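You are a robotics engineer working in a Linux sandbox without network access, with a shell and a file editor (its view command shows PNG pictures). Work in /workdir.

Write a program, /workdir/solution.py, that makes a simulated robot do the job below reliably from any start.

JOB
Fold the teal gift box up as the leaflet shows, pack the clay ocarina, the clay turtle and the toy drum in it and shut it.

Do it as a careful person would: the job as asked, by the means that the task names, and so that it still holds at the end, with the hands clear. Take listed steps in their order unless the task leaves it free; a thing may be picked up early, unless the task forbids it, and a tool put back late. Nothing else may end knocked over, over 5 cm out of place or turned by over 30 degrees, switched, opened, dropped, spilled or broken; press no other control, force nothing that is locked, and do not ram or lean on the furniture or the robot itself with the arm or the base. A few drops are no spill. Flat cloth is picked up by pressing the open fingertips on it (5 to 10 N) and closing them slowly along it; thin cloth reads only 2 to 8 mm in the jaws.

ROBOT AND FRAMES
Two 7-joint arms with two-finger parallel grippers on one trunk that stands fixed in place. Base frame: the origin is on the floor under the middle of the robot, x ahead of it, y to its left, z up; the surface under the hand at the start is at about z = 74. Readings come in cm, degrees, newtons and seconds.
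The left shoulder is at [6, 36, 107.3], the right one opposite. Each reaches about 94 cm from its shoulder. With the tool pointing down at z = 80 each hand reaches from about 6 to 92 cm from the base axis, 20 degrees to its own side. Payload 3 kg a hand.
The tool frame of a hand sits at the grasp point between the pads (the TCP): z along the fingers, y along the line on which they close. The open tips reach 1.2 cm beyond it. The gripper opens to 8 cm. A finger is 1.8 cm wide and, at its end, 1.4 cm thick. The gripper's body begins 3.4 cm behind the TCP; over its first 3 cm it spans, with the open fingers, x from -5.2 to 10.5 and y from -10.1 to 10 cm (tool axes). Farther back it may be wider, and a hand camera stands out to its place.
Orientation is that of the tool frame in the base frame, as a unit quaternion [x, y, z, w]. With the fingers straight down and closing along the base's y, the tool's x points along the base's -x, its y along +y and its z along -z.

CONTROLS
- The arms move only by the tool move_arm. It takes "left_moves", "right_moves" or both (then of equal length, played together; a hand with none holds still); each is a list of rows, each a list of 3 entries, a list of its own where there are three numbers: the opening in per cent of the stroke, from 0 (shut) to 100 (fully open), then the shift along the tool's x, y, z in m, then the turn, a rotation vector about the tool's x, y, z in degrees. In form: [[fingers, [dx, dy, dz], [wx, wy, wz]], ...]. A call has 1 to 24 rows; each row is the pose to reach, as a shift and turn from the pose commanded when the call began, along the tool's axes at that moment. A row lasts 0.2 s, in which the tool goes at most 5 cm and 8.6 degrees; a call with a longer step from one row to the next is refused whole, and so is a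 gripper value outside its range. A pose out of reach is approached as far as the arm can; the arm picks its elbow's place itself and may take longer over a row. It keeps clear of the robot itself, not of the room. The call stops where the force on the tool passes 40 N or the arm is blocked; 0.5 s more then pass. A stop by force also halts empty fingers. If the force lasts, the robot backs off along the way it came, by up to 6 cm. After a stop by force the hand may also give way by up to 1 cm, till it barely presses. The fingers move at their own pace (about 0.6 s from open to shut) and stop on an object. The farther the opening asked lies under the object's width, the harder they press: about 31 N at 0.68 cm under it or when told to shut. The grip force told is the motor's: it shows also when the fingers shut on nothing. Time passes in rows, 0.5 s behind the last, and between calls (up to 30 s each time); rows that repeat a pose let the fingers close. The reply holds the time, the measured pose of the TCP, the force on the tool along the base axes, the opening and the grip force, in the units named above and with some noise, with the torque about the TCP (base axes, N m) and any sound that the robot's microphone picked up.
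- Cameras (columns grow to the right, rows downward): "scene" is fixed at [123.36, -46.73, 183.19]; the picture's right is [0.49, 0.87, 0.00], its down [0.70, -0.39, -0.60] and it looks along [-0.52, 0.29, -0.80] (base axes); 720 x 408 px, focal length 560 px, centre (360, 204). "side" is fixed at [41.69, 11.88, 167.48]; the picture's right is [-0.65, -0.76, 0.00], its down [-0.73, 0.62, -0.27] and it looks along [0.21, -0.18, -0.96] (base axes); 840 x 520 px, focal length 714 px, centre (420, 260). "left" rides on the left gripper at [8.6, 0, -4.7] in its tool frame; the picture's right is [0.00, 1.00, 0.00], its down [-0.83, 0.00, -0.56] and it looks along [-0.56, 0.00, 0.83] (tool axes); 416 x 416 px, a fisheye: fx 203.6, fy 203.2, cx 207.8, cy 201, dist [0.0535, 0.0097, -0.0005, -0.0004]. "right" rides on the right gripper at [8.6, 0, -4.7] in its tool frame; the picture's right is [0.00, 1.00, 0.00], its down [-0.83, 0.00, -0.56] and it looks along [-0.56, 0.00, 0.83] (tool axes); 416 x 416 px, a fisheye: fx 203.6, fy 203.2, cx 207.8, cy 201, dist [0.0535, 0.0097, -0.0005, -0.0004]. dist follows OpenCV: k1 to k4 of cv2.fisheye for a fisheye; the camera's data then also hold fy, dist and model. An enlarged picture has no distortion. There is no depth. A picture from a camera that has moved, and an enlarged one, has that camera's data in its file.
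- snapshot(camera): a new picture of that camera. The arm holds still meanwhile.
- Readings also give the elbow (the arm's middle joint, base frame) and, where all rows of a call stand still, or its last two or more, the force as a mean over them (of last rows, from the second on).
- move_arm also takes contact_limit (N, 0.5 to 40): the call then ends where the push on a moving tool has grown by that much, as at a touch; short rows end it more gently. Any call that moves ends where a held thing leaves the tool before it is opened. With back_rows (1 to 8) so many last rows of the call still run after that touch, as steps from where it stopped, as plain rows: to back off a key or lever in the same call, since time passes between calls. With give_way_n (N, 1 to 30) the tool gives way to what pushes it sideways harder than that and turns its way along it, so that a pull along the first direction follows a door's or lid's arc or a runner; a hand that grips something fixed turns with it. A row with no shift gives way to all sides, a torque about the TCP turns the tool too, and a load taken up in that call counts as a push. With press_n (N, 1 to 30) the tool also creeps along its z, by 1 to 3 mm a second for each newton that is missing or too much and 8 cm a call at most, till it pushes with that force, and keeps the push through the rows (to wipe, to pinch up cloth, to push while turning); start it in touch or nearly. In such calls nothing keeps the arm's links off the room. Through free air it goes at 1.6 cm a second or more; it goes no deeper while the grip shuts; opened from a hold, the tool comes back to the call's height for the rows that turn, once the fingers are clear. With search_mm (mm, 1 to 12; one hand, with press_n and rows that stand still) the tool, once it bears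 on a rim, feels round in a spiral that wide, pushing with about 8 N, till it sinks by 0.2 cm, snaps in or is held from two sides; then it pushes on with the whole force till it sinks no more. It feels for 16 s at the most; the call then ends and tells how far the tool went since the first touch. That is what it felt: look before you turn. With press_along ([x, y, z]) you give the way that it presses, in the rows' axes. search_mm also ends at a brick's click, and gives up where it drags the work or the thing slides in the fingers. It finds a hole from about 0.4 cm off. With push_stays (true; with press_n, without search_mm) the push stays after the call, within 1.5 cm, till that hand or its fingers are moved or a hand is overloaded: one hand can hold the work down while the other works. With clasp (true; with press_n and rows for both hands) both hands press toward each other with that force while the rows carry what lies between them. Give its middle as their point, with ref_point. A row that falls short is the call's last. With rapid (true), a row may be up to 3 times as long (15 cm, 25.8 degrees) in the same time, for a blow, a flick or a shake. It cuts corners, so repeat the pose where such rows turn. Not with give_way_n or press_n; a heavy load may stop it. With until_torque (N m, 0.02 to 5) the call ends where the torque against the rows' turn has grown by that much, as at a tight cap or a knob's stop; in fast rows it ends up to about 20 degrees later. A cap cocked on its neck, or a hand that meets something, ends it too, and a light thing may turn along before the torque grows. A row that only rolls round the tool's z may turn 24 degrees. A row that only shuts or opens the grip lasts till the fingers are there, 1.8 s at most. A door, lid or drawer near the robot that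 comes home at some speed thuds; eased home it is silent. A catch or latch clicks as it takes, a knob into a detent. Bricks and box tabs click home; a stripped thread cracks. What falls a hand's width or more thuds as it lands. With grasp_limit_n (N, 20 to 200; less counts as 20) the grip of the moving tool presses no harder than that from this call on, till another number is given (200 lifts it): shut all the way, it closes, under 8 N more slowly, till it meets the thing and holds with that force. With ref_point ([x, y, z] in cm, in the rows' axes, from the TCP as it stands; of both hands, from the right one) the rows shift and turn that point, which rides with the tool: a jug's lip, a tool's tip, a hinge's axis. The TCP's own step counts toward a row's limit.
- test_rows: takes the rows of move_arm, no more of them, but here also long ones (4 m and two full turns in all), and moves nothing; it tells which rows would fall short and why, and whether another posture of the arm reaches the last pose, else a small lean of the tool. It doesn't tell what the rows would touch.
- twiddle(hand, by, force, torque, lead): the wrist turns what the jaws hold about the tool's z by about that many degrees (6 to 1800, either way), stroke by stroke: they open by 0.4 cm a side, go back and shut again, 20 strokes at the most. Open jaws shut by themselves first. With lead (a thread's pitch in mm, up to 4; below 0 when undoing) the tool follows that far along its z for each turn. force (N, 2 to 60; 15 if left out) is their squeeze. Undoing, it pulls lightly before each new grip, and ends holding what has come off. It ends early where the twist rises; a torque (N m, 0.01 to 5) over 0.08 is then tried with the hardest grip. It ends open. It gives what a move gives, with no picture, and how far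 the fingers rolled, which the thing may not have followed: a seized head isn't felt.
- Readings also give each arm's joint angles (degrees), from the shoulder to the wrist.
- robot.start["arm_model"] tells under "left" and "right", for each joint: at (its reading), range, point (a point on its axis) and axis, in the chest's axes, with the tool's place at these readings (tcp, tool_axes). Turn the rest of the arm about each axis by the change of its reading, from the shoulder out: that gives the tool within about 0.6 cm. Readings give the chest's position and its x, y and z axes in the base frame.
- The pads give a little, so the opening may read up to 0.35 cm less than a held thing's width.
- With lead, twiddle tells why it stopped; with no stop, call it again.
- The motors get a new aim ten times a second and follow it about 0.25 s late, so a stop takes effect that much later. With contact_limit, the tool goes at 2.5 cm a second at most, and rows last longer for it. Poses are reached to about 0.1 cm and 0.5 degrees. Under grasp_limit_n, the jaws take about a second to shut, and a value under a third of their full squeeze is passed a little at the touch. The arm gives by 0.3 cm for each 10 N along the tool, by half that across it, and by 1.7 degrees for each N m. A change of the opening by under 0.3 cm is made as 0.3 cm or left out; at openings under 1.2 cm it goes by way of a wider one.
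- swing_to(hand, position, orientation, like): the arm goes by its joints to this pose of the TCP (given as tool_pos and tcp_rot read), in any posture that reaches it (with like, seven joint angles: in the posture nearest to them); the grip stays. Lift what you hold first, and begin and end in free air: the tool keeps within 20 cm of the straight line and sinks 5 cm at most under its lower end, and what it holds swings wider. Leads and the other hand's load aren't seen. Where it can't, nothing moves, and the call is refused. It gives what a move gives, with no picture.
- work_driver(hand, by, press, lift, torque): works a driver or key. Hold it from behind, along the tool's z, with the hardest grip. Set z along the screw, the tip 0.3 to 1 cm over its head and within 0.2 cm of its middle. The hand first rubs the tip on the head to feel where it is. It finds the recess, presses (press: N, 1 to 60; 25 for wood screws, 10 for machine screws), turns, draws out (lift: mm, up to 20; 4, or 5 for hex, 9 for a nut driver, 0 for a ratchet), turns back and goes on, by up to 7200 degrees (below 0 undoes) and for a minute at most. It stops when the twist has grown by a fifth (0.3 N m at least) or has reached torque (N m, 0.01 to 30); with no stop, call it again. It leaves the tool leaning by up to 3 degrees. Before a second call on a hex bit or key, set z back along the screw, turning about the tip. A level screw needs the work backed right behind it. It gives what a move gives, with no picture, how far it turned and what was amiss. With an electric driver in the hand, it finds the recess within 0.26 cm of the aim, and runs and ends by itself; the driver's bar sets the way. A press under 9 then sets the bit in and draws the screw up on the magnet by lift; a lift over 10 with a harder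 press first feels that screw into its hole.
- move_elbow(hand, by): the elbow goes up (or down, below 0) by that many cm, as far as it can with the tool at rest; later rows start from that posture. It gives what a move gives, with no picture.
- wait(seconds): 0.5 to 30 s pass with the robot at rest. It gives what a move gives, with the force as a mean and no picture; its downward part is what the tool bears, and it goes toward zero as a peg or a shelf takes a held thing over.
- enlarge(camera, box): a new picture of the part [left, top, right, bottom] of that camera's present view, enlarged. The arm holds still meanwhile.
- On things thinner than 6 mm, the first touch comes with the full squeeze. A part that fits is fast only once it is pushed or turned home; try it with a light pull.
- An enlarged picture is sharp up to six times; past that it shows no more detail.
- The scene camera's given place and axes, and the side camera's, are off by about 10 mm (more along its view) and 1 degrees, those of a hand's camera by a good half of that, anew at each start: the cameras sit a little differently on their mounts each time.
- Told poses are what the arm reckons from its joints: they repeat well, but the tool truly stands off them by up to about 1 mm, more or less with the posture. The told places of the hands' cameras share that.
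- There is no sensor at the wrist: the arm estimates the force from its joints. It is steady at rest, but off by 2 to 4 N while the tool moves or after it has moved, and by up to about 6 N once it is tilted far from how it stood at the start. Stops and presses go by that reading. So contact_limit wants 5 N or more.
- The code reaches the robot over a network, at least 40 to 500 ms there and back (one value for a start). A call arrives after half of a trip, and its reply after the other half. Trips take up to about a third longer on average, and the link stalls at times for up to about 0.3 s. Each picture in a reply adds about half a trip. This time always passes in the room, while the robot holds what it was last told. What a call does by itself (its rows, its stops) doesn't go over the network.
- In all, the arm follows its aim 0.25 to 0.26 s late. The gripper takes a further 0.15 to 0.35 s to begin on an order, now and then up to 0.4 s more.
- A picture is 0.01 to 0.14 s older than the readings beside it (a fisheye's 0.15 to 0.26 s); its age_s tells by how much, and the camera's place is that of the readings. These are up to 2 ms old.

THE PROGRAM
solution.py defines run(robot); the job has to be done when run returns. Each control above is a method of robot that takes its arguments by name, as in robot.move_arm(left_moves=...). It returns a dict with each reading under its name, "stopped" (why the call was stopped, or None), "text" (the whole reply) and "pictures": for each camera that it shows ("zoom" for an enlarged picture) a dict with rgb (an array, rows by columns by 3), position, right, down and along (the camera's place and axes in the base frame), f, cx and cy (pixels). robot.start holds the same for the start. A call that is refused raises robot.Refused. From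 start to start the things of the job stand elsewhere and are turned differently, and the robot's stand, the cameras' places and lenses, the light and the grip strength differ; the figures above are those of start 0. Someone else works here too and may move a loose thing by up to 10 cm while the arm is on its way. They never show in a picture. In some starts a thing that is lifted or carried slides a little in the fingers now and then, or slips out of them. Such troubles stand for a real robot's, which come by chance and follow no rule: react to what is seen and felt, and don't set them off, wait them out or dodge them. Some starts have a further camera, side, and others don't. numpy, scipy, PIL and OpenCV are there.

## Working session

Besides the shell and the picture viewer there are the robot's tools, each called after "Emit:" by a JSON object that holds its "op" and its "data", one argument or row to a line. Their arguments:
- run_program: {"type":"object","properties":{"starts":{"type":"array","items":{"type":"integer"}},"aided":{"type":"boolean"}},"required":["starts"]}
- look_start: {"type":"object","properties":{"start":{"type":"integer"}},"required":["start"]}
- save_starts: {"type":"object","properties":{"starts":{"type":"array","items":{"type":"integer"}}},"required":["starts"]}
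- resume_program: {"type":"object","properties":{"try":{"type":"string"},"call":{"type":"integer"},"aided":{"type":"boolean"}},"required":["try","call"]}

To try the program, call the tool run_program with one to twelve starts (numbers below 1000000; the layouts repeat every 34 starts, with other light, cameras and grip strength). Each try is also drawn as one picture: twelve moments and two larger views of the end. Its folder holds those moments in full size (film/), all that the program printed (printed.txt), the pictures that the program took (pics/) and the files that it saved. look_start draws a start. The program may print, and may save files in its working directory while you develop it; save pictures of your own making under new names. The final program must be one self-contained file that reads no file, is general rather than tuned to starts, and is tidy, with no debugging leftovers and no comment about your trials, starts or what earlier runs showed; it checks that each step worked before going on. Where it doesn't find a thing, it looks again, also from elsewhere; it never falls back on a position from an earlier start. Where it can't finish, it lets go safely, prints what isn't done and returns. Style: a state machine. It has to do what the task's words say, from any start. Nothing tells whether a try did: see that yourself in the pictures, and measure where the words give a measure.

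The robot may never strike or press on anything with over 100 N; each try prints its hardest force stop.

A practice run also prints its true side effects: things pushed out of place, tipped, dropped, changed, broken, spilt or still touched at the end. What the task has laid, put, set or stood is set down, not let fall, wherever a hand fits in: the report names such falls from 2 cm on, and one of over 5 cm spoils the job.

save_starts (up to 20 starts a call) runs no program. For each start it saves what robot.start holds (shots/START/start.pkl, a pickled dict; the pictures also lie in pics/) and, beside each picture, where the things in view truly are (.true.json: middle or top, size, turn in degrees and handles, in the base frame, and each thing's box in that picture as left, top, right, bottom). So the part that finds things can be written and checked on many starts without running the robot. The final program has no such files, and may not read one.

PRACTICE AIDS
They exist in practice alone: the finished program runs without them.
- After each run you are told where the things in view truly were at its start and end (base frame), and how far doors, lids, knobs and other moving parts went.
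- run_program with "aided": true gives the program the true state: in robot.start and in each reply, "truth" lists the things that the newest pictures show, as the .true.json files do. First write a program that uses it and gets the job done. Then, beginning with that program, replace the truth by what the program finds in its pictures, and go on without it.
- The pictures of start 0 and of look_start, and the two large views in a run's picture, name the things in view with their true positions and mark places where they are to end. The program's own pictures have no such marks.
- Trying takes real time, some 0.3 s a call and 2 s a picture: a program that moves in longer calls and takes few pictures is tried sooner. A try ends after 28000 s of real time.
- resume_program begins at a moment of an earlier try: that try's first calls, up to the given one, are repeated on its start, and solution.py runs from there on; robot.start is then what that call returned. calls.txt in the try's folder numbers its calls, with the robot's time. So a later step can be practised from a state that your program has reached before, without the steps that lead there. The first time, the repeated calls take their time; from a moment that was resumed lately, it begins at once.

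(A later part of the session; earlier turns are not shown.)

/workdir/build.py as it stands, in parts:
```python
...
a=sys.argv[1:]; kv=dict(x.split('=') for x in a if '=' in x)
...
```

```bash
cd /workdir; cat src/g_job.py
```

```text
# ---------------------------------------------------------------- the job

WIDE, CLOSE = [53, 46, 363, 356], [128, 116, 288, 276]      # parts of a hand camera's picture
SIDES = ['left side', 'right side']
BACK_EARS = ['left back ear', 'right back ear']
EARS = BACK_EARS + ['left front ear', 'right front ear']
FRONT = ['front wall', 'wall top', 'inner wall']
TRAY = dict.fromkeys(SIDES + EARS + FRONT, 90)
TOP = ['back wall', 'lid', 'flap', 'left wing', 'right wing']
OVERVIEWS = [{'left': ((62, 15, 30), 180, -34), 'right': ((59, -15, 30), 180, -34)},
             {'left': ((64, 8, 29), 0, 0), 'right': ((67, -24, 29), 0, 0)},
             {'left': ((70, 12, 30), 90, -10), 'right': ((70, -18, 30), 270, 10)}]


class Job:
    """The state machine. Each state acts, looks at the result and names the state that follows."""

    def __init__(self, robot):
        self.robot = robot
        self.arms = Arms(robot)
        self.folder = Folder(self.arms)
        self.mounts = {hand: np.zeros(6) for hand in HANDS}
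        self.box = self.desk = None
        self.toys = {}
        self.reached = Counter()    # how often each hand has gone for each toy
        self.loose = []             # creases that may have moved since the last look
        self.expected = {}          # where the step under way should leave them

    # -- looking

    def view(self, hand, part=WIDE):
        picture = self.robot.enlarge(camera=hand, box=part)['pictures']['zoom']
        view = View(hand, picture, self.arms.measured(hand).axes)
        view.mount(self.mounts[hand])
        return view

    def rise(self):
        """Takes both hands up and a little apart, clear of the box."""
        arms = self.arms
        low = TABLE + 16 - min(arms.tips(hand)[2] for hand in HANDS)
        if low > 1:
            heights = {hand: np.clip(TABLE + 30 - arms.tips(hand)[2], 0, low) for hand in HANDS}
            arms.move({hand: [within_reach(hand, arms.shifted(hand, height * vec(0, 0.25 * SIDE[hand], 1)))]
                       for hand, height in heights.items()})

    def views_from(self, poses):
        self.rise()
        self.arms.move({hand: [within_reach(hand, pose)] * 3 for hand, pose in poses.items()})
        self.arms.set_elbows(ELBOWS_UP)
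        return [self.view(hand) for hand in HANDS]

    def overview(self, index):
        return self.views_from({hand: Frame(0, 0).pose(*spot, opening=8) for hand, spot in OVERVIEWS[index].items()})

    def views_of_box(self):
        span = self.box.local(self.box.refolded(self.expected).edges())[:, 1]
        return self.views_from({hand: self.box.pose((15 * SIDE[hand], (span.min() + span.max()) / 2, 28),
                                                    outward(hand), opening=8) for hand in HANDS})

    def match(self, views):
        """The box that explains these views best, starting from what was last seen and what was expected."""
        def doubt(box):
            """A shut box looks much the same from every side, so a large turn has to be plain to see."""
            return misfit(views, box) + abs((box.stand[2] - self.box.stand[2] + 180) % 360 - 180) / 1000

        guesses = [self.box.refolded(self.expected), self.box][:2 if self.expected else 1]
        best = min((fit_box(views, guess, self.loose) for guess in guesses), key=doubt)
        if misfit(views, best) > 0.06:
            found = [fit_box(views, box, self.loose) for guess in guesses for box in search_box(views, guess.folds)]
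            best = min([best, *found], key=doubt)
        return best

    def look(self):
        """Finds the box and the toys anew. A box that has moved far is looked at again from its new place."""
        for attempt in range(4):
            views = self.views_of_box() if attempt != 2 else self.overview(0)
            found = self.match(views)
            good = misfit(views, found) < 0.2
            moved = np.linalg.norm((found.origin - self.box.origin))
            if good:
                self.move_box(found)
                self.expected = {}
                self.see_toys(views)
                if moved < 5 and attempt != 2:
                    return
        raise Failed('the box is not to be made out')

    def move_box(self, box):
        """Notes where the box is now, and with it the toys that are packed."""
        old, new = Frame(*self.box.stand), Frame(*box.stand)
        for name in KINDS.keys() - self.unpacked():
            place, heading = self.toys[name]
            self.toys[name] = Toy(new.world(old.local(place)), heading + box.stand[2] - self.box.stand[2])
        self.box = box

    def see_toys(self, views):
        """Notes where the toys are; one that these views don't show keeps its place."""
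        seen = {name: find_toy(views, kind, self.desk, self.box) for name, kind in KINDS.items()}
        self.toys.update({name: toy for name, toy in seen.items() if toy})
        return [name for name, toy in seen.items() if toy]

    def folded(self, names, least):
        return all(self.box.folds[name] > least for name in names)

    # -- states

    def survey(self):
        """Finds the flat blank, and by it the true mounts of the cameras; then the table and the toys."""
        self.arms.move({hand: [over(self.arms.aim[hand], 33)] for hand in HANDS})     # clear of the leaflet's top
        views = self.overview(0)
        found = search_box(views, {})
        if not found:
            found = search_box(self.overview(2), {})
        if not found:
            raise Failed('the blank is not in sight')
        self.box = min(found, key=lambda box: misfit(views, box))
        views += self.views_of_box() + self.overview(1)
        box, mounts = calibrate(views, self.box)
        if max(np.median(np.abs(view.gaps(box, view.skyline(box)))) for view in views) > 0.8:
            raise Failed('the views of the blank disagree')
        self.box, self.mounts, self.desk = box, mounts, Desk(views, box)
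        self.see_toys(views)
        return 'place'

    def site(self, phase, always=False):
        """Slides the box if the phase can't well be done where it stands. Tells whether it did."""
        loose_toys = {name: toy for name, toy in self.toys.items() if name in self.unpacked()}
        siting = Siting(self.box, phase, self.desk, loose_toys)
        trouble = siting.trouble(self.box.stand, phase) + lack(6, abs(self.box.stand[2] - siting.yaw))
        if trouble < 1.2 and not always:
            return False
        goal = siting.best()
        if np.abs(goal - self.box.stand).max() < 1.5 or not always and siting.trouble(goal, phase) > trouble - 0.8:
            return False
        self.folder.slide(self.box, goal)
        self.move_box(Box(*goal, self.box.folds))
        self.look()
        return True

    def place(self):
        return 'place' if self.site('tray', always=True) and self.site('tray') else 'sides'

    def sides(self):
        self.loose = SIDES
        hands = [hand for hand in ('right', 'left') if not self.folded([hand + ' side'], 73)]
        if not hands:
            return 'ears'
        if not self.site('tray'):
            self.expected = {hands[0] + ' side': 82}
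            self.folder.fold_side(self.box, hands[0])
            self.look()
        return 'sides'

    def ears(self):
        self.loose = SIDES + EARS
        if not self.folded(SIDES, 62):
            self.expected = dict.fromkeys(SIDES, 76)
            self.folder.square_sides(self.box)
            self.look()
            return 'ears'
        for hand in ('right', 'left'):
            ends = {end: hand + name for end, name in ((1, ' back ear'), (-1, ' front ear'))
                    if not self.folded([hand + name], 72)}
            if ends:
                if not self.site('tray'):
                    self.expected = dict.fromkeys(ends.values(), 84)
                    self.folder.fold_ears(self.box, hand, ends)
                    self.look()
                return 'ears'
        return 'front wall'

    def front_wall(self):
        self.loose = SIDES + FRONT
        folds = self.box.folds
        if self.folded(['front wall'], 34):
            return 'inner wall'
        if self.site('tray'):
            return 'front wall'
        if folds['wall top'] + folds['inner wall'] < 30:
            self.expected = {'wall top': 32, 'inner wall': 13}
            self.folder.curl_front(self.box)
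        else:
            self.expected = {'front wall': 40}
            self.folder.raise_front(self.box)
        self.look()
        return 'front wall'

    def inner_wall(self):
        self.loose = SIDES + FRONT + BACK_EARS
        if self.folded(['front wall'], 80):
            return 'tabs'
        if not self.folded(BACK_EARS, 72):
            return 'ears'
        if not self.folded(['front wall'], 34):
            return 'front wall'
        if not self.site('tray'):
            self.expected, self.arms.clicks = TRAY, 0
            self.folder.tuck_front(self.box)
            self.look()
        return 'inner wall'

    def tabs(self):
        """The wall may stand wedged though its tabs are not in their slots: only their click tells."""
        if not self.folded(['front wall'], 80):
            return 'inner wall'
        if self.arms.clicks:
            self.box = self.box.refolded(TRAY)
            return 'back wall'
        self.expected = {'front wall': 52, 'wall top': 54, 'inner wall': 55}
        self.folder.reseat_tabs(self.box)
        self.look()
        return 'tabs'

    def back_wall(self):
        self.loose = TOP
        if self.folded(['back wall'], 12) and self.folded(['flap'], 36):
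            return 'wings'
        if self.site('lid'):
            return 'back wall'
        if not self.folded(['flap'], 22):
            self.expected = {'flap': 50}
            self.folder.bend_flap(self.box)
        else:
            self.expected = {'back wall': 23, 'lid': 8, 'flap': 46}
            self.folder.raise_back(self.box)
        self.look()
        return 'back wall'

    def wings(self):
        hands = [hand for hand in HANDS if not self.folded([hand + ' wing'], 89)]
        if not hands:
            if self.box.lid_slope() < 12:
                self.expected = {'back wall': 27, 'lid': 0}
                self.folder.level_tray(self.box)
                self.look()
            return 'pack'
        if not self.site('lid'):
            self.expected = {hands[0] + ' wing': 93}
            self.folder.fold_wing(self.box, hands[0])
            self.look()
        return 'wings'

    def unpacked(self):
        return [name for name in KINDS if name not in self.toys or not stowed(name, self.toys[name], self.box, 0.4)]

    def pack(self):
        if not self.unpacked():
            return 'shut'
        name = self.unpacked()[0]
        if name not in self.toys:
            if not any(name in self.see_toys(self.overview(index)) for index in range(len(OVERVIEWS))):
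                raise Failed('the %s is not in sight' % name)
        else:
            self.lay_in(name, *self.pick_up(name))
            self.look()
        return 'pack'

    def surroundings(self, name, spare=0.0):
        """The other toys, and points of all that is in the way. The tray's rim counts as lower by spare."""
        others, edges = {other: toy for other, toy in self.toys.items() if other != name}, self.box.edges()
        edges[:, 2] -= spare * (edges[:, 2] < TABLE + WALL + 0.5)
        return others, np.vstack([self.desk.obstacles, edges, toy_points(others)])

    def pick_up(self, name):
        """Goes to the toy, takes a last close look at it and grips it. Gives the hand and where it is to go."""
        arms = self.arms
        others, points = self.surroundings(name)
        slots = {hand: slot(name, hand, self.box, others, points) for hand in HANDS}
        ways = grasps(name, self.toys[name], self.surroundings(name, spare=1.5)[1])     # the palm may come down on it
        hand = min(ways, key=lambda hand: ways[hand][0] + slots[hand][0] + self.reached[name, hand])
        self.reached[name, hand] += 1
        pose = ways[hand][1]
        if stretch(hand, pose) > FULL_REACH + 1:
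            raise Failed('the %s is out of reach' % name)
        self.folder.stand_aside(OTHER[hand])
        above = pose._replace(place=pose.place - 9 * pose.axes[:, 2])
        arms.go(hand, over(above, 20), lifted(above, 3))
        if hand in ELBOW_IN:
            arms.set_elbows(ELBOW_IN)
        arms.go(hand, above, above, above)
        planned = self.toys.pop(name)
        toy = find_toy([self.view(hand, CLOSE)], KINDS[name], self.desk, self.box)
        if toy:
            self.toys[name] = toy
        if not toy or np.linalg.norm(toy.place - planned.place) > 1.5:
            raise Failed('the %s is not where it was seen' % name)
        pose = pose._replace(place=pose.place + toy.place - planned.place)
        arms.go(hand, pose._replace(place=pose.place - 2.8 * pose.axes[:, 2]), step=2.5)
        if arms.touch(hand, pose, step=0.5) and arms.aim[hand].place[2] > pose.place[2] + 0.7:
            raise Failed('the fingers met something beside the %s' % name)
        width = arms.grip(hand, arms.aim[hand], 22)
        if width < 2.5:
            raise Failed('the %s was missed' % name)
        if width > 2 * KINDS[name].sizes[1] + 1.3:
            arms.touch(hand, arms.shifted(hand, vec(0, -4, 0.2)), step=0.5)
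            raise Failed('the %s was held by its ends only, and has been drawn clear for a better grip' % name)
        return hand, slots[hand][1]

    def lay_in(self, name, hand, goal):
        arms, width = self.arms, self.arms.opening(hand)
        _, points = self.surroundings(name)
        start = arms.aim[hand]
        slant = start.axes[2, 0]    # a toy that was taken at a slant hangs lower, and rolls back as it lands
        goal, hang = Pose(goal.place + 2.4 * slant * goal.axes[:, 0], goal.axes, 0.0), 3 * abs(slant)
        for height in np.arange(7.5, 18, 1.5) + hang:
            way = [over(start, height), over(goal, height)]
            if all(clearance(pose._replace(opening=width), points, KINDS[name].radius) > 1
                   for pose in arms.between(hand, *way)):
                break
        del self.toys[name]
        for poses, step in ((way, 2.5), ([lifted(goal, 1.5 + hang)], 1.5)):
            arms.go(hand, *poses, step=step, turn=7)
            if not arms.holds_toy(hand):
                raise Failed('the %s has slipped out' % name)
        arms.touch(hand, lifted(goal, -0.6), step=0.25)
        arms.go(hand, *[arms.aim[hand]._replace(opening=min(8.0, arms.opening(hand) + 0.9))] * 4)
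        arms.go(hand, arms.raised(hand, 6), step=1.5)

    def shut(self):
        """The lid springs back to well under 160 degrees unless its flap is in."""
        slope = self.box.lid_slope()
        if slope > 178:
            return 'done'
        if slope < 110 and self.site('shut'):
            return 'shut'
        if slope < 160:
            self.expected = {'back wall': 65, 'lid': 22}    # where a lid that is let go on its way comes to rest
            self.folder.swing_lid(self.box)
            views, ajar = [self.view(roles(self.box)[0])], self.box.refolded(AJAR)
            if misfit(views, ajar) > misfit(views, ajar.refolded({'back wall': 25, 'lid': 0})):
                raise Failed('the lid did not follow the finger')
            self.box = ajar
            self.folder.tuck_flap(self.box)
        self.expected = {'back wall': 88, 'lid': 93, 'flap': 90}
        self.folder.press_lid(self.box)
        self.look()
        return 'shut'

    # -- running

    def let_go(self):
        """After a mishap: sets down what is carried, frees the hands that grip and then lifts both clear."""
        arms = self.arms

        def free(hand):
            if arms.holds_toy(hand):
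                arms.touch(hand, over(arms.aim[hand], GRASP_LEVEL), step=0.5)
            if arms.grips(hand):
                arms.go(hand, *[arms.raised(hand, 0, min(8.0, arms.opening(hand) + 1))] * 3)
            arms.go(hand, arms.raised(hand, 3), step=1)

        for action in (*[partial(free, hand) for hand in sorted(HANDS, key=arms.grips, reverse=True)],
                       self.rise, arms.unwind):
            for _ in range(2):
                try:
                    action()
                    break
                except (Failed, self.robot.Refused) as error:
                    print('While letting go:', error)

    def run(self, state='survey'):
        visits = Counter()
        while state != 'done':
            visits[state] += 1
            if visits[state] > VISITS[state]:
                self.let_go()
                print('Not done:', ', '.join(list(VISITS)[list(VISITS).index(state):]))
                return
            try:
                if self.arms.upset and self.desk:
                    self.look()
                self.arms.upset = False
                state = getattr(self, state.replace(' ', '_'))()
            except (Failed, self.robot.Refused) as error:
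                print('Trouble with %s: %s' % (state, error))
                self.let_go()
                self.arms.upset = True
        print('The box is folded, packed and shut.')


VISITS = {'survey': 4, 'place': 4, 'sides': 9, 'ears': 8, 'front wall': 12, 'inner wall': 8, 'tabs': 6, 'back wall': 9,
          'wings': 7, 'pack': 14, 'shut': 9}


def run(robot):
    Job(robot).run()
```

```bash
cd /workdir; ls runs/145_start295; cat runs/145_start295/printed.txt; wc -l runs/145_start295/calls.txt; cut -c1-220 runs/145_start295/calls.txt | awk 'NR>150' | head -150; cat dev/adopt.py; cat build.py
```

```text
calls.txt
film
film.png
pics
printed.txt
solution.py
Trouble with pack: the left hand fell short of its pose
The box is folded, packed and shut.
385 runs/145_start295/calls.txt
151 322.6 s move_arm
152 326.4 s move_arm
153 329.2 s move_arm
154 330.4 s move_arm
155 333.8 s move_arm
156 335.0 s move_arm
157 336.8 s move_arm
158 338.1 s move_arm
159 339.8 s move_arm
160 342.0 s move_arm
161 344.9 s move_arm
162 346.1 s move_arm
163 347.4 s move_arm
164 351.6 s move_arm
165 352.9 s swing_to
166 353.0 s enlarge
167 353.2 s enlarge
168 356.1 s move_arm
169 360.9 s move_arm
170 362.5 s move_arm
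171 365.5 s move_arm
172 366.9 s move_arm
173 368.1 s move_arm
174 371.5 s move_arm
175 371.6 s enlarge
176 371.7 s enlarge
177 373.8 s swing_to
178 377.6 s move_arm
179 379.2 s move_elbow
180 380.0 s move_arm
181 381.4 s move_arm
182 382.9 s move_arm
183 387.4 s move_arm
184 389.0 s move_arm
185 391.4 s move_arm
186 393.7 s move_arm
187 394.5 s move_arm
188 395.9 s move_arm
189 396.7 s move_arm
190 398.1 s move_arm
191 398.9 s move_arm
192 399.6 s move_arm
193 400.4 s move_arm
194 404.2 s move_arm
195 405.4 s move_arm
196 406.8 s move_arm
197 410.6 s move_arm
198 412.4 s move_arm
199 414.6 s move_arm
200 416.1 s move_arm
201 417.1 s move_arm
202 419.3 s move_arm
203 420.8 s swing_to
204 424.7 s swing_to
205 424.8 s enlarge
206 424.9 s enlarge
207 428.3 s move_arm
208 430.1 s move_arm
209 431.5 s move_arm
210 432.9 s move_arm
211 437.9 s move_arm
212 440.3 s move_arm
213 442.3 s move_arm
214 447.7 s move_arm
215 451.9 s move_arm
216 453.1 s move_arm
217 458.6 s move_arm
218 463.8 s move_arm
219 469.2 s move_arm
220 471.2 s move_arm
221 472.2 s move_arm
222 473.5 s move_arm
223 477.0 s move_arm
224 478.4 s swing_to
225 479.8 s swing_to
226 479.8 s enlarge
227 480.0 s enlarge
228 481.8 s swing_to
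229 483.6 s swing_to
230 487.6 s move_arm
231 489.1 s move_elbow
232 490.1 s move_arm
233 491.6 s move_arm
234 493.0 s move_arm
235 496.2 s move_arm
236 497.5 s move_elbow
237 500.5 s move_arm
238 501.9 s move_arm
239 503.5 s move_arm
240 505.9 s move_arm
241 506.6 s move_arm
242 508.0 s move_arm
243 508.8 s move_arm
244 510.2 s move_arm
245 511.0 s move_arm
246 511.8 s move_arm
247 515.6 s move_arm
248 517.0 s move_arm
249 520.6 s move_arm
250 526.0 s move_arm
251 526.8 s move_arm
252 530.1 s move_arm
253 532.4 s move_arm
254 534.1 s move_arm
255 537.5 s move_arm
256 538.4 s move_arm
257 540.2 s move_arm
258 542.1 s swing_to
259 544.2 s swing_to
260 544.3 s enlarge
261 544.4 s enlarge
262 546.0 s swing_to
263 547.2 s swing_to
264 551.2 s move_arm
265 552.4 s move_elbow
266 553.4 s move_arm
267 554.9 s move_arm
268 556.2 s move_arm
269 559.4 s move_arm
270 561.3 s move_elbow
271 564.3 s move_arm
272 565.9 s move_arm
273 567.7 s move_arm
274 569.9 s move_arm
275 570.7 s move_arm
276 572.3 s move_arm
277 573.2 s move_arm
278 574.5 s move_arm
279 575.4 s move_arm
280 579.2 s move_arm
281 580.4 s move_arm
282 584.0 s move_arm
283 589.4 s move_arm
284 590.1 s move_arm
285 593.6 s move_arm
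286 595.7 s move_arm
287 597.3 s move_arm
288 600.7 s move_arm
289 601.5 s move_arm
290 603.3 s move_arm
291 605.1 s swing_to
292 609.0 s swing_to
293 609.1 s enlarge
294 609.2 s enlarge
295 611.4 s move_arm
296 615.1 s move_arm
297 616.9 s swing_to
298 618.3 s move_arm
299 618.4 s enlarge
300 620.5 s move_arm
"""adopt.py RUN CALL STATE [k=v..] : makes a checkpoint for a run of the final build from its pictures"""
from v1 import *
import json,glob,os,re
from PIL import Image
raw=pickle.load(open(sorted(glob.glob('/workdir/runs/079_start55/look*.pkl'))[0],'rb'))['views'][0]
REL=np.c_[raw['picture']['right'],raw['picture']['down'],raw['picture']['along']].T@raw['axes']
def views(run,call,mounts=None):
    out=[]
    for h,n in zip(HANDS,(call-1,call)):
        e=[int(l.split()[0]) for l in open('/workdir/runs/%s/calls.txt'%run) if 'enlarge' in l]; f=sorted(glob.glob('/workdir/runs/%s/pics/*_zoom.png'%run))[e.index(n)]
        p=json.load(open(f[:-3]+'json')); p['rgb']=np.array(Image.open(f).convert('RGB'))
        v=View(h,p,np.c_[p['right'],p['down'],p['along']]@REL); out.append(v)
        if mounts: v.mount(mounts[h])
    return out
def pairs(run):
    c=[l.split() for l in open('/workdir/runs/%s/calls.txt'%run)]; e=[int(l[0]) for l in c if l[-1]=='enlarge']
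    return [n for n in e if n-1 in e],{int(l[0]):float(l[1]) for l in c}
def survey(run):
    P,_=pairs(run); V=sum((views(run,n) for n in P[:3]),[])
    box,mounts=calibrate(V,min(search_box(V[:2],{}),key=lambda b:misfit(V[:2],b))); desk=Desk(V,box)
    return box,mounts,desk,{n:find_toy(V,k,desk,box) for n,k in KINDS.items()}
if __name__=='__main__':
    run,call,state=sys.argv[1],int(sys.argv[2]),sys.argv[3].replace('_',' ')
    box,mounts,desk,toys=survey(run); V=views(run,call,mounts)
    folds={**TRAY,'back wall':25,'flap':48,'left wing':93,'right wing':93}
    for a in sys.argv[4:]: k,v=a.split('='); folds[k.replace('_',' ')]=float(v)
    b=min((fit_box(V,x,TOP) for x in search_box(V,folds)),key=lambda b:misfit(V,b))
    toys.update({n:t for n,k in KINDS.items() for t in [find_toy(V,k,desk,b)] if t})
    print(b.stand,'%.3f'%misfit(V,b),{k:round(b.folds[k]) for k in TOP},{n:b.local(t.place)[:2] for n,t in toys.items()})
    pickle.dump(dict(state=state,mounts=mounts,loose=TOP,stand=b.stand,folds=b.folds,toys={n:tuple(t) for n,t in toys.items()},desk=desk.__dict__,clicks=1),open('/workdir/runs/%s/ck%03d.pkl'%(run,call),'wb'))
    open('/workdir/runs/%s/log.txt'%run,'a').write('STATE %s call %d t%.0f\n'%(state,call,pairs(run)[1][call]))
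#!/usr/bin/env python3
"""build.py final | dev [truth] [stop=STATE] [trouble=N] [ck=RUNDIR:CALL[:STOP],...] [fine=f,g] [x=file]"""
import sys,glob,base64,re
src=''.join(open(f).read() for f in sorted(glob.glob('/workdir/src/*.py')))
a=sys.argv[1:]; kv=dict(x.split('=') for x in a if '=' in x)
if a[0]=='dev':
    res=[]
    for ck in kv['ck'].split(',') if 'ck' in kv else []:
        d,c0,*stop=ck.split(':')
        t=float(re.search(r'STATE .* call %s t(\d+)'%c0,open('/workdir/runs/%s/log.txt'%d).read()).group(1))
        res.append((t,int(c0),stop[0].replace('_',' ') if stop else None,base64.b64encode(open('/workdir/runs/%s/ck%03d.pkl'%(d,int(c0)),'rb').read()).decode()))
    src+='\n\nUSE_TRUTH=%r; STOP_AT=%r; MAX_TROUBLE=%s; FINE=%r; RESUME=%r\n'%('truth' in a,kv.get('stop','').replace('_',' '),kv.get('trouble',0),kv.get('fine','').split(',') if 'fine' in kv else None,res)+open('/workdir/dev/hook.py').read()
if 'x' in kv: src+='\n'+open('/workdir/'+kv['x']).read()
compile(src,'solution.py','exec'); open('/workdir/solution.py','w').write(src); print(len(src.splitlines()),'lines')
```

```bash
cd /workdir; sed -n 294,345p runs/145_start295/calls.txt | paste -sd' ' | fold -w 200; ls runs/145_start295/pics | tail -24 | paste -sd' '; cat dev/hook.py; cat runs/145_start285/printed.txt; cat runs/145_start291/printed.txt
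```

```text
294 609.2 s enlarge 295 611.4 s move_arm 296 615.1 s move_arm 297 616.9 s swing_to 298 618.3 s move_arm 299 618.4 s enlarge 300 620.5 s move_arm 301 622.2 s move_arm 302 624.6 s move_arm 303 630.7 s m
ove_arm 304 632.9 s move_arm 305 634.4 s move_arm 306 635.6 s move_arm 307 636.8 s move_arm 308 637.8 s move_arm 309 639.8 s move_arm 310 642.6 s swing_to 311 643.9 s swing_to 312 644.0 s enlarge 313 
644.1 s enlarge 314 647.8 s move_arm 315 650.8 s move_arm 316 652.1 s move_arm 317 652.2 s enlarge 318 654.4 s move_arm 319 656.1 s move_arm 320 658.3 s move_arm 321 662.7 s move_arm 322 664.7 s move_
arm 323 667.1 s move_arm 324 668.9 s move_arm 325 670.2 s move_arm 326 672.2 s move_arm 327 675.6 s move_arm 328 676.8 s swing_to 329 676.9 s enlarge 330 677.0 s enlarge 331 680.2 s move_arm 332 683.9
 s move_arm 333 685.3 s move_arm 334 685.4 s enlarge 335 687.4 s move_arm 336 689.2 s move_arm 337 691.4 s move_arm 338 696.8 s move_arm 339 701.2 s move_arm 340 703.8 s move_arm 341 706.0 s move_arm 
342 707.9 s move_arm 343 709.2 s move_arm 344 710.2 s move_arm 345 715.6 s move_arm
360_zoom.json 360_zoom.png 364_zoom.json 364_zoom.png 377_zoom.json 377_zoom.png 378_zoom.json 378_zoom.png 382_zoom.json 382_zoom.png 397_zoom.json 397_zoom.png 398_zoom.json 398_zoom.png 406_zoom.json 406_zoom.png 407_zoom.json 407_zoom.png 420_zoom.json 420_zoom.png 435_zoom.json 435_zoom.png 436_zoom.json 436_zoom.png


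# ======== development hook (not part of the final program)
import pickle, base64, traceback, time
np.set_printoptions(precision=2, suppress=True, linewidth=200)
LOG=open('log.txt','w',buffering=1)
_print=print
def log(*a): LOG.write(' '.join(str(x) for x in a)+'\n')
def print(*a): log('##',*a); _print(*a)
SHORT={n:''.join(w[0] for w in n.split()) for n in CREASES}; SHORT.update({'lid':'l','flap':'f'})
class Spy:
    def __init__(s,robot):
        s.r=robot; s.start=robot.start; s.Refused=robot.Refused; s.T={}; s.fresh=set(); s.n=0; s.job=None; s.take(robot.start); s.time=robot.start.get('time_s',0)
    def take(s,r):
        for t in r.get('truth',[]): s.T[t['name']]=t; s.fresh.add(t['name'])
        s.time=r.get('time_s',getattr(s,'time',0)); return r
    def folds(s,only=None):
        b=s.T.get('teal gift box'); out={}
        if not b: return out
        for n,t in s.T.items():
            if 'now' in t and n.startswith('teal gift box ') and (only is None or n in only):
                k=n[14:].replace('lid wing','wing').replace('lid flap','flap')
                if b['yaw']>0: k=k.replace('left','L').replace('right','left').replace('L','right')
                out[k]=t['now']
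        return out
    def enlarge(s,**k): s.n+=1; return s.take(s.r.enlarge(**k))
    def swing_to(s,**k):
        s.n+=1; a=s.job.arms.reply[k['hand']+'_joint angles']; r=s.take(s.r.swing_to(**k)); log('  %d t%.0f swing'%(s.n,s.time),k['hand'],a,r[k['hand']+'_joint angles'],r['stopped'] or ''); return r
    def move_elbow(s,**k):
        s.n+=1; a=s.job.arms.reply[k['hand']+'_joint angles']; r=s.take(s.r.move_elbow(**k)); log('  %d t%.0f swing'%(s.n,s.time),k['hand'],'elbow',a,r[k['hand']+'_joint angles'],r['stopped'] or '','SHORT'*('out of reach' in r['text'])); return r
    def test_rows(s,**k): s.n+=1; return s.r.test_rows(**k)
    def wait(s,**k): s.n+=1; return s.take(s.r.wait(**k))
    def move_arm(s,**k):
        s.n+=1; before=s.folds(); r=s.take(s.r.move_arm(**k)); j=s.job; o=''
        who=[f.name for f in traceback.extract_stack()[:-1] if f.name not in ('go','move','_send','run','<module>','state','<genexpr>')][-2:]
        for h in HANDS:
            if h+'_moves' in k or np.linalg.norm(r[h+'_contact_force'])>30:
                F=j.box or Frame(0,0); R=Rotation.from_quat(r[h+'_tcp_rot']).as_matrix()
                o+=' %s(%.2f %.2f %.2f|%.0f %.0f %.0f|%.1f)'%(h[0].upper(),*F.local(vec(*r[h+'_tool_pos'])+TIP*R[:,2]),*vec(*r[h+'_contact_force'])@F.axes,r[h+'_opening'])
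        b=s.T.get('teal gift box')
        if b and j.box:
            p=j.box.local(b['centre'])
            if abs(p[:2]).max()>0.25 or b.get('tilt'): o+=' box %.1f %.1f t%s'%(*p[:2],b.get('tilt'))
        for n in ('leaflet',*KINDS):
            c=s.T.get(n,{}).get('centre'); l=s.__dict__.setdefault('at',{}).setdefault(n,c) or c; s.at[n]=l
            if c and np.hypot(c[0]-l[0],c[1]-l[1])>(0.15 if n=='leaflet' else 0.6): o+=' MOVED %s %.1f %.1f'%(n.split()[-1],c[0]-l[0],c[1]-l[1]); s.at[n]=c
        o+=' '+' '.join('%s=%.0f'%(SHORT[n],a) for n,a in s.folds().items() if abs(a-before.get(n,0))>2)
        ex=[l for l in r['text'].split('\n') if l.strip() and not l.startswith(('time_s','left_','right_','chest','left joints','right joints','stops so far'))]
        o+=' q %s %s'%(r['left_joint angles'],r['right_joint angles'])
        ex=[l[:150] for l in ex if 'as much' not in l and 'press_n' not in k or l.startswith('heard')]
        if r['stopped'] and ('blocked' in r['stopped'] or 'passed its' in r['stopped']): log('FULL',repr(r['text']))
        log('  %d t%.0f'%(s.n,s.time),'/'.join(who)+('*' if r['stopped'] else ''),o,*ex)
        return r
def run(robot):
    spy=Spy(robot); job=Job(spy); spy.job=job; state0='survey'; looks=[]
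    stop_at=STOP_AT; globals()['JOB']=job
    if RESUME and spy.time>5:
        _,spy.n,stop,data=min(RESUME,key=lambda r:abs(r[0]-spy.time)); stop_at=stop or STOP_AT
        st=pickle.loads(base64.b64decode(data)); state0=st['state']; job.mounts=st['mounts']; job.loose=st['loose']; job.box=Box(*st['stand'],st['folds'])
        job.toys={n:Toy(*t) for n,t in st['toys'].items()}; job.desk=Desk.__new__(Desk); job.desk.__dict__.update(st['desk']); job.arms.clicks=st['clicks']; job.arms.upset=st.get('upset',False)
    view0=job.view
    def view(hand,part=WIDE):
        r=spy.enlarge(camera=hand,box=part); p=r['pictures']['zoom']; v=View(hand,p,job.arms.measured(hand).axes); v.mount(job.mounts[hand])
        v.raw=dict(hand=hand,picture=p,axes=v.tool_axes,mount=job.mounts[hand],n=spy.n)
        if part!=WIDE or job.desk is None: pickle.dump(dict(v.raw,truth=dict(spy.T)),open('view%03d.pkl'%spy.n,'wb'))
        return v
    job.view=view
    match0=job.match
    def match(views):
        t=time.process_time(); b=match0(views); tb=spy.T.get('teal gift box'); tf=spy.folds()
        pickle.dump(dict(views=[v.raw for v in views],stand=job.box.stand,folds=job.box.folds,expected=job.expected,loose=job.loose,truth=dict(spy.T),true_folds=tf),open('look%03d.pkl'%spy.n,'wb'))
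        o='LOOK %d (%.1f %.1f %.1f) mis %.3f cpu %.1f'%(spy.n,*b.stand,misfit(views,b),time.process_time()-t)
        if tb: o+=' err %.2f %.2f %.1f'%(*b.local(tb['centre'])[:2],(b.stand[2]-tb['yaw']+180)%360-180)
        log(o,' '.join('%s=%.0f%s'%(SHORT[n],b.folds[n],'/%.0f'%tf[n] if n in tf else '') for n in job.loose))
        if USE_TRUTH and tb:
            good=np.abs(b.local(tb['centre'])[:2]).max()<0.35 and abs((b.stand[2]-tb['yaw']+180)%360-180)<1.3
            return Box(*(b.stand if good else (*tb['centre'][:2],tb['yaw'])),{**b.folds,**tf})
        return b
    job.match=match
    misfit0=misfit
    def misfit1(views,b):
        m=misfit0(views,b)
        if traceback.extract_stack()[-2].name=='shut': log('AJAR? %.0f %.3f'%(b.lid_slope(),m)); cv2.imwrite('ajar%03d.png'%spy.n,views[0].rgb[:,:,::-1].astype(np.uint8))
        return m
    globals()['misfit']=misfit1
    send0=job.arms._send
    def send(rows,lw,o):
        r=send0(rows,lw,o)
        for h,p in rows.items():
            a=job.arms.aim[h]; off=np.linalg.norm(a.place-p[-1].place); t=np.degrees(Rotation.from_matrix(a.axes.T@p[-1].axes).magnitude())
            if not o and (off>0.25 or t>0.5): log('     resync',h,'%.2f %.1f'%(off,t))
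        return r
    job.arms._send=send
    see0=job.see_toys
    def see(views):
        out=see0(views); log('TOYS',*['%s%s(%.1f %.1f)%s'%(n[-7:].split()[-1][:3],'' if n in out else '?',*job.box.local(t.place)[:2],'e%.1f'%np.linalg.norm(t.place[:2]-spy.T[n]['centre'][:2]) if n in spy.T else '') for n,t in job.toys.items()]); return out
    job.see_toys=see
    def wrap(name):
        fn=getattr(job,name.replace(' ','_'))
        def state():
            log('STATE',name,'call',spy.n,'t%.0f'%spy.time)
            if job.desk: pickle.dump(dict(state=name,mounts=job.mounts,loose=job.loose,stand=job.box.stand,folds=job.box.folds,toys={n:tuple(t) for n,t in job.toys.items()},desk=job.desk.__dict__,clicks=job.arms.clicks),open('ck%03d.pkl'%spy.n,'wb'))
            nxt=fn()
            if name=='survey': log('DESK',job.desk.near,job.desk.right,job.box.stand,job.mounts,spy.T.get('teal gift box'))
            return 'done' if nxt==stop_at else nxt
        setattr(job,name.replace(' ','_'),state)
    for name in VISITS: wrap(name)
    if FINE:
        move0=job.arms.move
        def move(ways,step=4.5,turn=8.0,leeway=0.7,**o):
            if o or not any(f.name in FINE for f in traceback.extract_stack()[-3:]): return move0(ways,step,turn,leeway,**o)
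            rows=job.arms._rows(ways,step,turn,job.arms.aim); n=len(next(iter(rows.values())))
            for i in range(0,n,3): job.arms._send({h:p[i:i+3] for h,p in rows.items()},leeway,o)
            return False
        job.arms.move=move
    if MAX_TROUBLE:
        go0=job.let_go; count=[0]
        def let_go():
            go0(); count[0]+=1
            if count[0]>=MAX_TROUBLE:
                try: job.look()
                except Failed: pass
                raise StopIteration
        job.let_go=let_go
    try: job.run(state0)
    except StopIteration: log('STOPPED')
    except Exception: log(traceback.format_exc()); raise
    log('END t%.0f'%spy.time,' '.join('%s=%.0f'%(SHORT[n],a) for n,a in spy.folds().items()))
Trouble with pack: the clay ocarina has slipped out
Trouble with pack: stopped in row 2 (right hand): the force on the tool passed its limit at 46 N (the readings are from after the stop); the commanded pose is now the measured one
Trouble with pack: the fingers met something beside the clay ocarina
Trouble with pack: the fingers met something beside the clay ocarina
Trouble with pack: the clay turtle was held by its ends only, and has been drawn clear for a better grip
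Trouble with pack: the fingers met something beside the clay ocarina
Trouble with pack: the fingers met something beside the clay ocarina
Trouble with pack: the fingers met something beside the clay ocarina
Trouble with pack: the fingers met something beside the clay ocarina
Trouble with pack: the fingers met something beside the clay ocarina
The box is folded, packed and shut.
Trouble with pack: the clay ocarina was missed
Trouble with pack: the left hand fell short of its pose
While letting go: the left hand fell short of its pose
While letting go: the left hand fell short of its pose
The box is folded, packed and shut.
```

```bash
cd /workdir/dev; python3 adopt.py 145_start295 294 pack; cat g1.py; grep -n enlarge ../runs/145_start285/calls.txt | awk '{print $1}' | cut -d: -f1 | paste -sd' '; grep -n enlarge ../runs/145_start291/calls.txt | awk '{print $1}' | cut -d: -f1 | paste -sd' '; grep -n enlarge ../runs/145_start295/calls.txt | awk '{print $1}' | cut -d: -f1 | paste -sd' '
```

```text
[ 66.39 -13.03  89.31] 0.047 {'back wall': 28, 'lid': -3, 'flap': 46, 'left wing': 96, 'right wing': 95} {'clay ocarina': array([ 13.88, -14.84]), 'clay turtle': array([25.06,  3.95]), 'toy drum': array([13.57, 25.8 ])}
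from v1 import *
st=pickle.load(open('/workdir/runs/133_start279/ck448.pkl','rb'))
class J(Job):
    def __init__(s): pass
j=J(); j.box=Box(*st['stand'],st['folds']); j.toys={n:Toy(*t) for n,t in st['toys'].items()}; j.desk=Desk.__new__(Desk); j.desk.__dict__.update(st['desk'])
name='toy drum'; others,points=j.surroundings(name)
for h,(c,p) in grasps(name,j.toys[name],j.surroundings(name,1.5)[1]).items():
    sc,sp=slot(name,h,j.box,others,points)
    print(h,round(c,2),p.place,hand_angles(h,p.axes),p.opening,twist(h,p),stretch(h,p),'| slot',round(sc,2),j.box.local(sp.place),hand_angles(h,sp.axes),twist(h,sp))
5 6 9 10 12 13 22 23 48 49 71 72 89 90 107 108 127 128 142 143 162 163 171 172 198 199 219 220 253 254 284 285 290 302 303 308 320 321 325 332 333 337 344 345 349 356 357 361 372 373 378 386 387 391 399 400 405 413 414 418 425 426 431 443 444 448 459 460 465 473 474 483 484 496 510 511
4 5 7 8 11 12 21 22 45 46 67 68 85 86 103 104 123 124 138 139 163 164 173 174 200 201 221 222 254 255 286 287 292 302 303 311 312 317 329 330 334 348 349 353 364 365 373 374 386 400 401
4 5 7 8 10 11 21 22 45 46 70 71 89 90 108 109 128 129 143 144 166 167 175 176 205 206 226 227 260 261 293 294 299 312 313 317 329 330 334 348 349 357 358 370 384 385
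```

```bash
cd /workdir/dev; python3 adopt.py 145_start285 285 pack; python3 adopt.py 145_start291 287 pack; cd ..; ./build.py dev ck=145_start295:294,145_start285:285,145_start291:287 stop=shut; grep STATE runs/145_start2{85,91,95}/log.txt
python3 - <<'E'
import glob,cv2,numpy as np
run='145_start285'
e=[int(l.split()[0]) for l in open('/workdir/runs/%s/calls.txt'%run) if 'enlarge' in l]; f=sorted(glob.glob('/workdir/runs/%s/pics/*_zoom.png'%run))
ims=[]
for n in (284,285,290,302,303,308,320,321,325,332,337,349,361,378,391,405,418,431,443,448):
    im=cv2.resize(cv2.imread(f[e.index(n)]),(360,360)); cv2.putText(im,str(n),(5,25),0,0.9,(255,255,255),2); ims.append(im)
cv2.imwrite('/tmp/a.png',np.vstack([np.hstack(ims[i:i+5]) for i in range(0,20,5)]))
E
```

```text
[ 61.35 -16.71  89.17] 0.041 {'back wall': 26, 'lid': 0, 'flap': 49, 'left wing': 98, 'right wing': 94} {'clay ocarina': array([ 18.89, -19.38]), 'clay turtle': array([31.63,  9.07]), 'toy drum': array([18.66, 20.14])}
[ 61.15 -10.51  89.02] 0.038 {'back wall': 26, 'lid': 1, 'flap': 46, 'left wing': 95, 'right wing': 95} {'clay ocarina': array([ 12.3 , -13.17]), 'clay turtle': array([17.89,  5.2 ]), 'toy drum': array([18.25, 12.63])}
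1858 lines
runs/145_start285/log.txt:STATE pack call 285 t715
runs/145_start291/log.txt:STATE pack call 287 t675
runs/145_start295/log.txt:STATE pack call 294 t609
```

View /tmp/a.png

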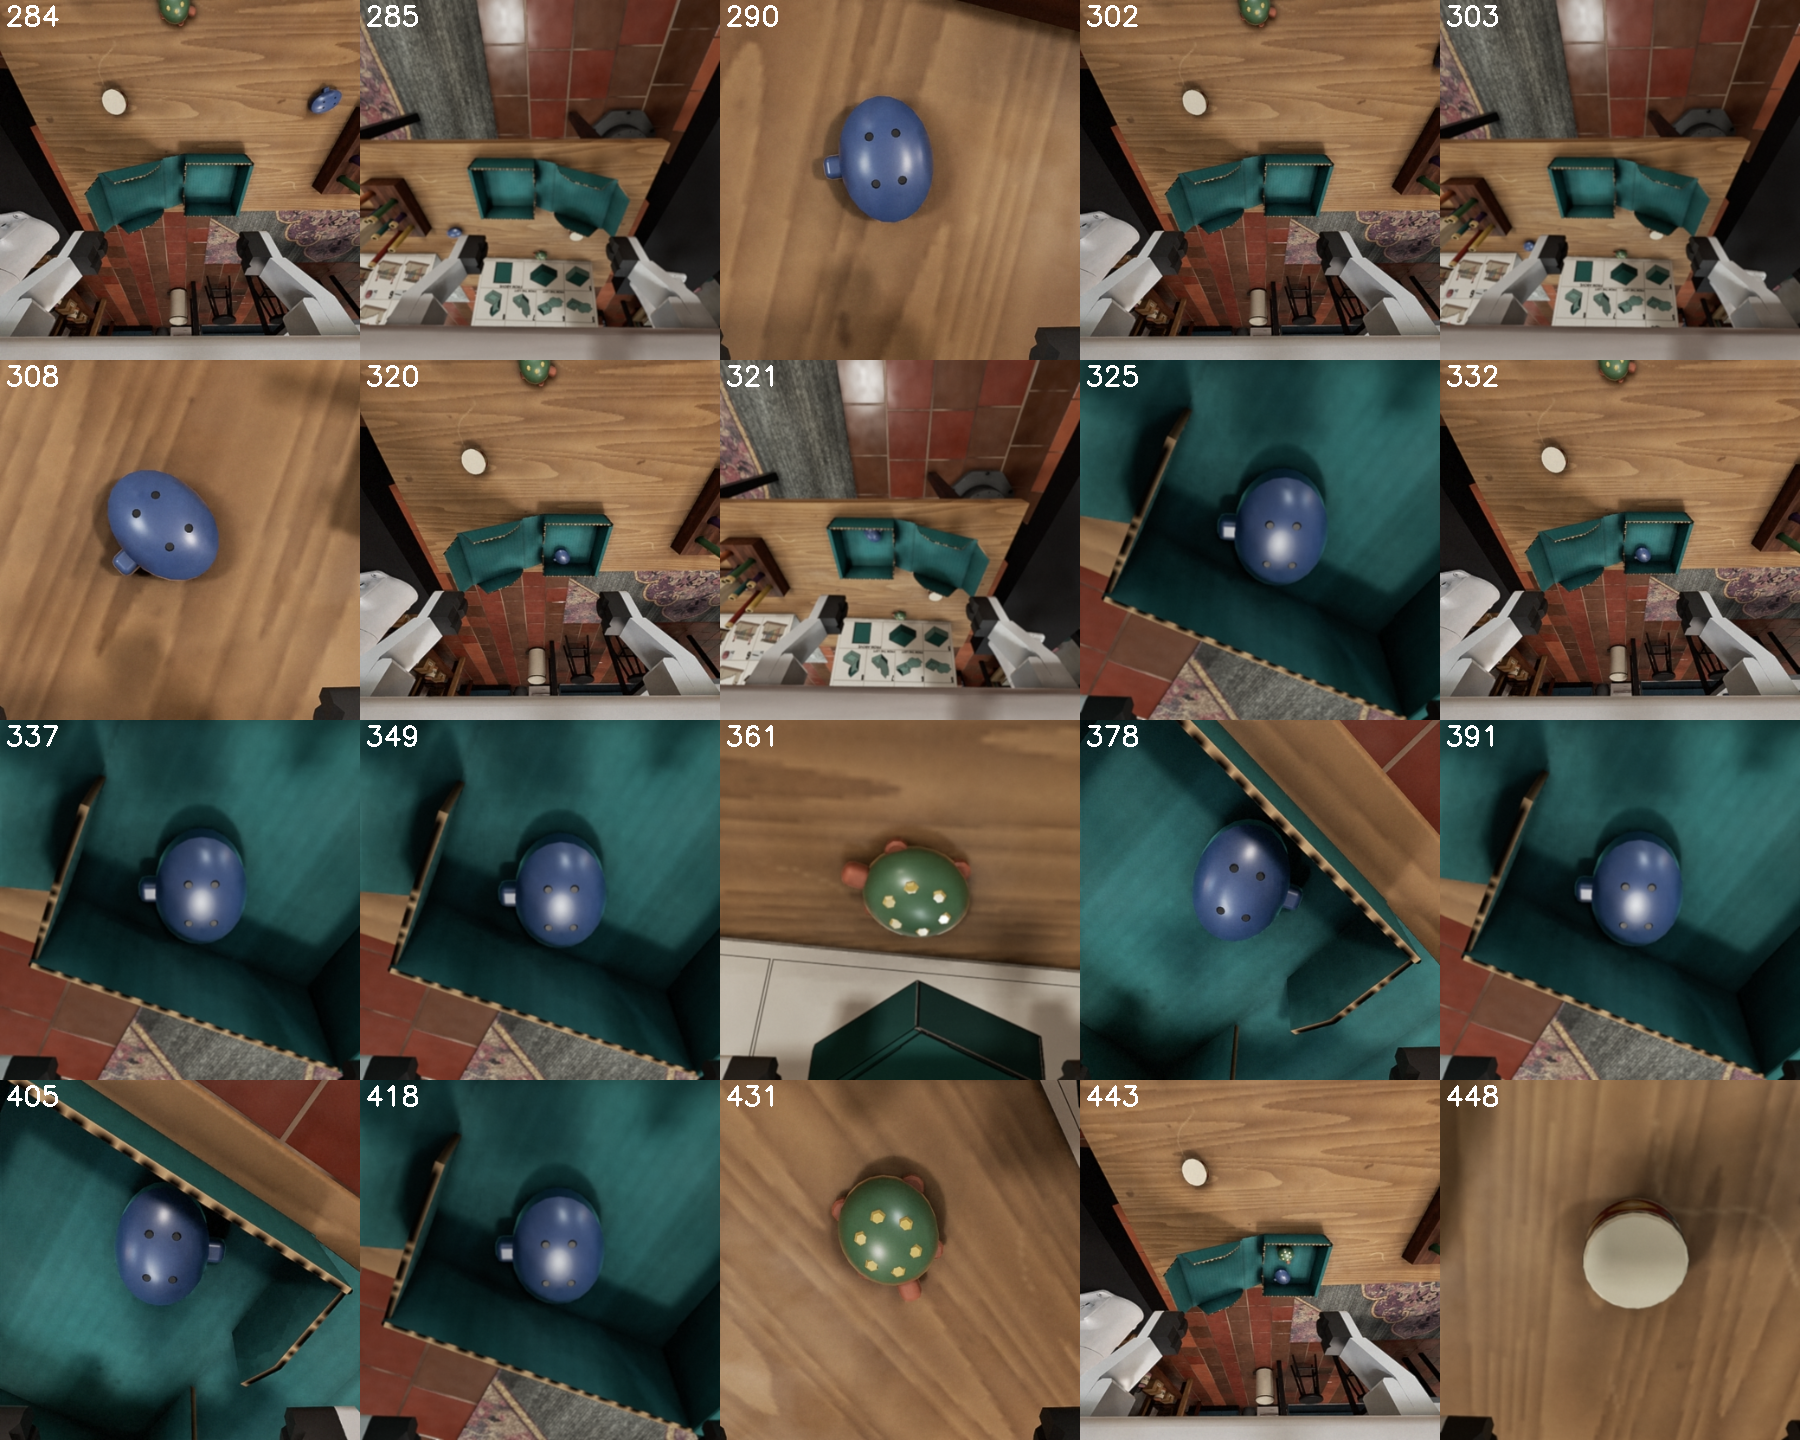

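Emit:
{"op": "resume_program", "data": {
  "try": "145_start295",
  "call": 294,
  "aided": true
}}

```text
start 295: the program ran to its end; ended at 713 s after 55 calls; force stops 0; side effects: gift ocarina was dropped, not set down; clay ocarina was let fall 5 cm into its place; picture: runs/146_start295/film.png
truly, at the start (base frame, cm): teal gift box middle [60.0, -13.6, 74.1], turned 121.0 degrees; clay ocarina middle [81.3, 0.6, 75.1], turned -41.0 degrees; teal gift box inside top [59.8, -13.7, 74.3], turned 121.0 degrees; clay turtle middle [63.1, 11.8, 75.1], turned -59.0 degrees; toy drum middle [40.8, 0.9, 75.1], turned -107.0 degrees; leaflet middle [55.4, 28.1, 87.3], turned -4.0 degrees; teal gift box left back ear middle [57.0, -27.3, 74.1], turned to 0.0 degrees (shut 90.0, open 0.0); teal gift box left lid wing middle [48.3, -31.4, 74.1], turned to 0.0 degrees (shut 90.0, open 0.0); teal gift box back wall middle [51.7, -18.6, 74.1], turned to -0.0 degrees (shut 90.0, open 0.0); teal gift box lid middle [43.8, -23.4, 74.1], turned to -0.0 degrees (shut 90.0, open 0.0); teal gift box left side middle [65.3, -22.3, 74.1], turned to 0.0 degrees (shut 90.0, open 0.0); teal gift box lid flap middle [36.3, -27.9, 74.1], turned to 0.0 degrees (shut 90.0, open 0.0); teal gift box right lid wing middle [38.8, -15.8, 74.1], turned to 0.0 degrees (shut 90.0, open 0.0); teal gift box right back ear middle [46.4, -9.9, 74.1], turned to 0.0 degrees (shut 90.0, open 0.0); teal gift box right side middle [54.7, -4.9, 74.1], turned to -0.0 degrees (shut 90.0, open 0.0); teal gift box left front ear middle [73.6, -17.3, 74.1], turned to -0.0 degrees (shut 90.0, open 0.0)
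truly, at the end (base frame, cm): teal gift box middle [66.4, -13.2, 74.1], turned 89.0 degrees; clay ocarina middle [67.4, -11.4, 75.4], turned 130.0 degrees; teal gift box inside top [66.2, -13.2, 74.3], turned 89.0 degrees; clay turtle middle [62.1, -12.8, 75.4], turned -177.0 degrees; toy drum middle [67.2, -16.3, 75.4], turned -5.0 degrees; teal gift box left lid wing middle [49.0, -20.0, 81.0], turned to 92.1 degrees (shut 90.0, open 0.0); teal gift box right lid wing middle [49.2, -5.7, 81.0], turned to 91.7 degrees (shut 90.0, open 0.0); teal gift box left back ear middle [59.2, -17.8, 76.7], turned to 85.2 degrees (shut 90.0, open 0.0); teal gift box right back ear middle [59.4, -8.3, 76.7], turned to 85.9 degrees (shut 90.0, open 0.0); teal gift box lid flap middle [41.9, -12.7, 84.0], turned to 45.8 degrees (shut 90.0, open 0.0); teal gift box left side middle [66.2, -20.8, 76.7], turned to 90.4 degrees (shut 90.0, open 0.0); teal gift box right side middle [66.5, -5.6, 76.7], turned to 90.8 degrees (shut 90.0, open 0.0); teal gift box lid middle [48.6, -12.9, 79.2], turned to -0.6 degrees (shut 90.0, open 0.0); teal gift box back wall middle [56.9, -13.0, 75.3], turned to 25.6 degrees (shut 90.0, open 0.0); teal gift box wall top middle [73.2, -13.3, 79.3], turned to 84.1 degrees (shut 90.0, open 0.0); teal gift box left front ear middle [73.1, -18.0, 76.7], turned to 89.6 degrees (shut 90.0, open 0.0)
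truly, parts that move: teal gift box left back ear turns from 90 (shut) to 0 (open) degrees: 0 at the start, -43.3 to 163.3 on the way, 85.2 at the end; teal gift box left lid wing turns from 90 (shut) to 0 (open) degrees: 0 at the start, 0 to 171.7 on the way, 92.1 at the end; teal gift box back wall turns from 90 (shut) to 0 (open) degrees: -0 at the start, -0.3 to 86.7 on the way, 25.6 at the end; teal gift box lid turns from 90 (shut) to 0 (open) degrees: -0 at the start, -0.6 to 11.3 on the way, -0.6 at the end; teal gift box left side turns from 90 (shut) to 0 (open) degrees: 0 at the start, 0 to 151.5 on the way, 90.4 at the end; teal gift box lid flap turns from 90 (shut) to 0 (open) degrees: 0 at the start, 0 to 93.9 on the way, 45.8 at the end; teal gift box right lid wing turns from 90 (shut) to 0 (open) degrees: 0 at the start, 0 to 171 on the way, 91.7 at the end; teal gift box right back ear turns from 90 (shut) to 0 (open) degrees: 0 at the start, -39.6 to 164.2 on the way, 85.9 at the end
Trouble with pack: the left hand fell short of its pose
The box is folded, packed and shut.
```

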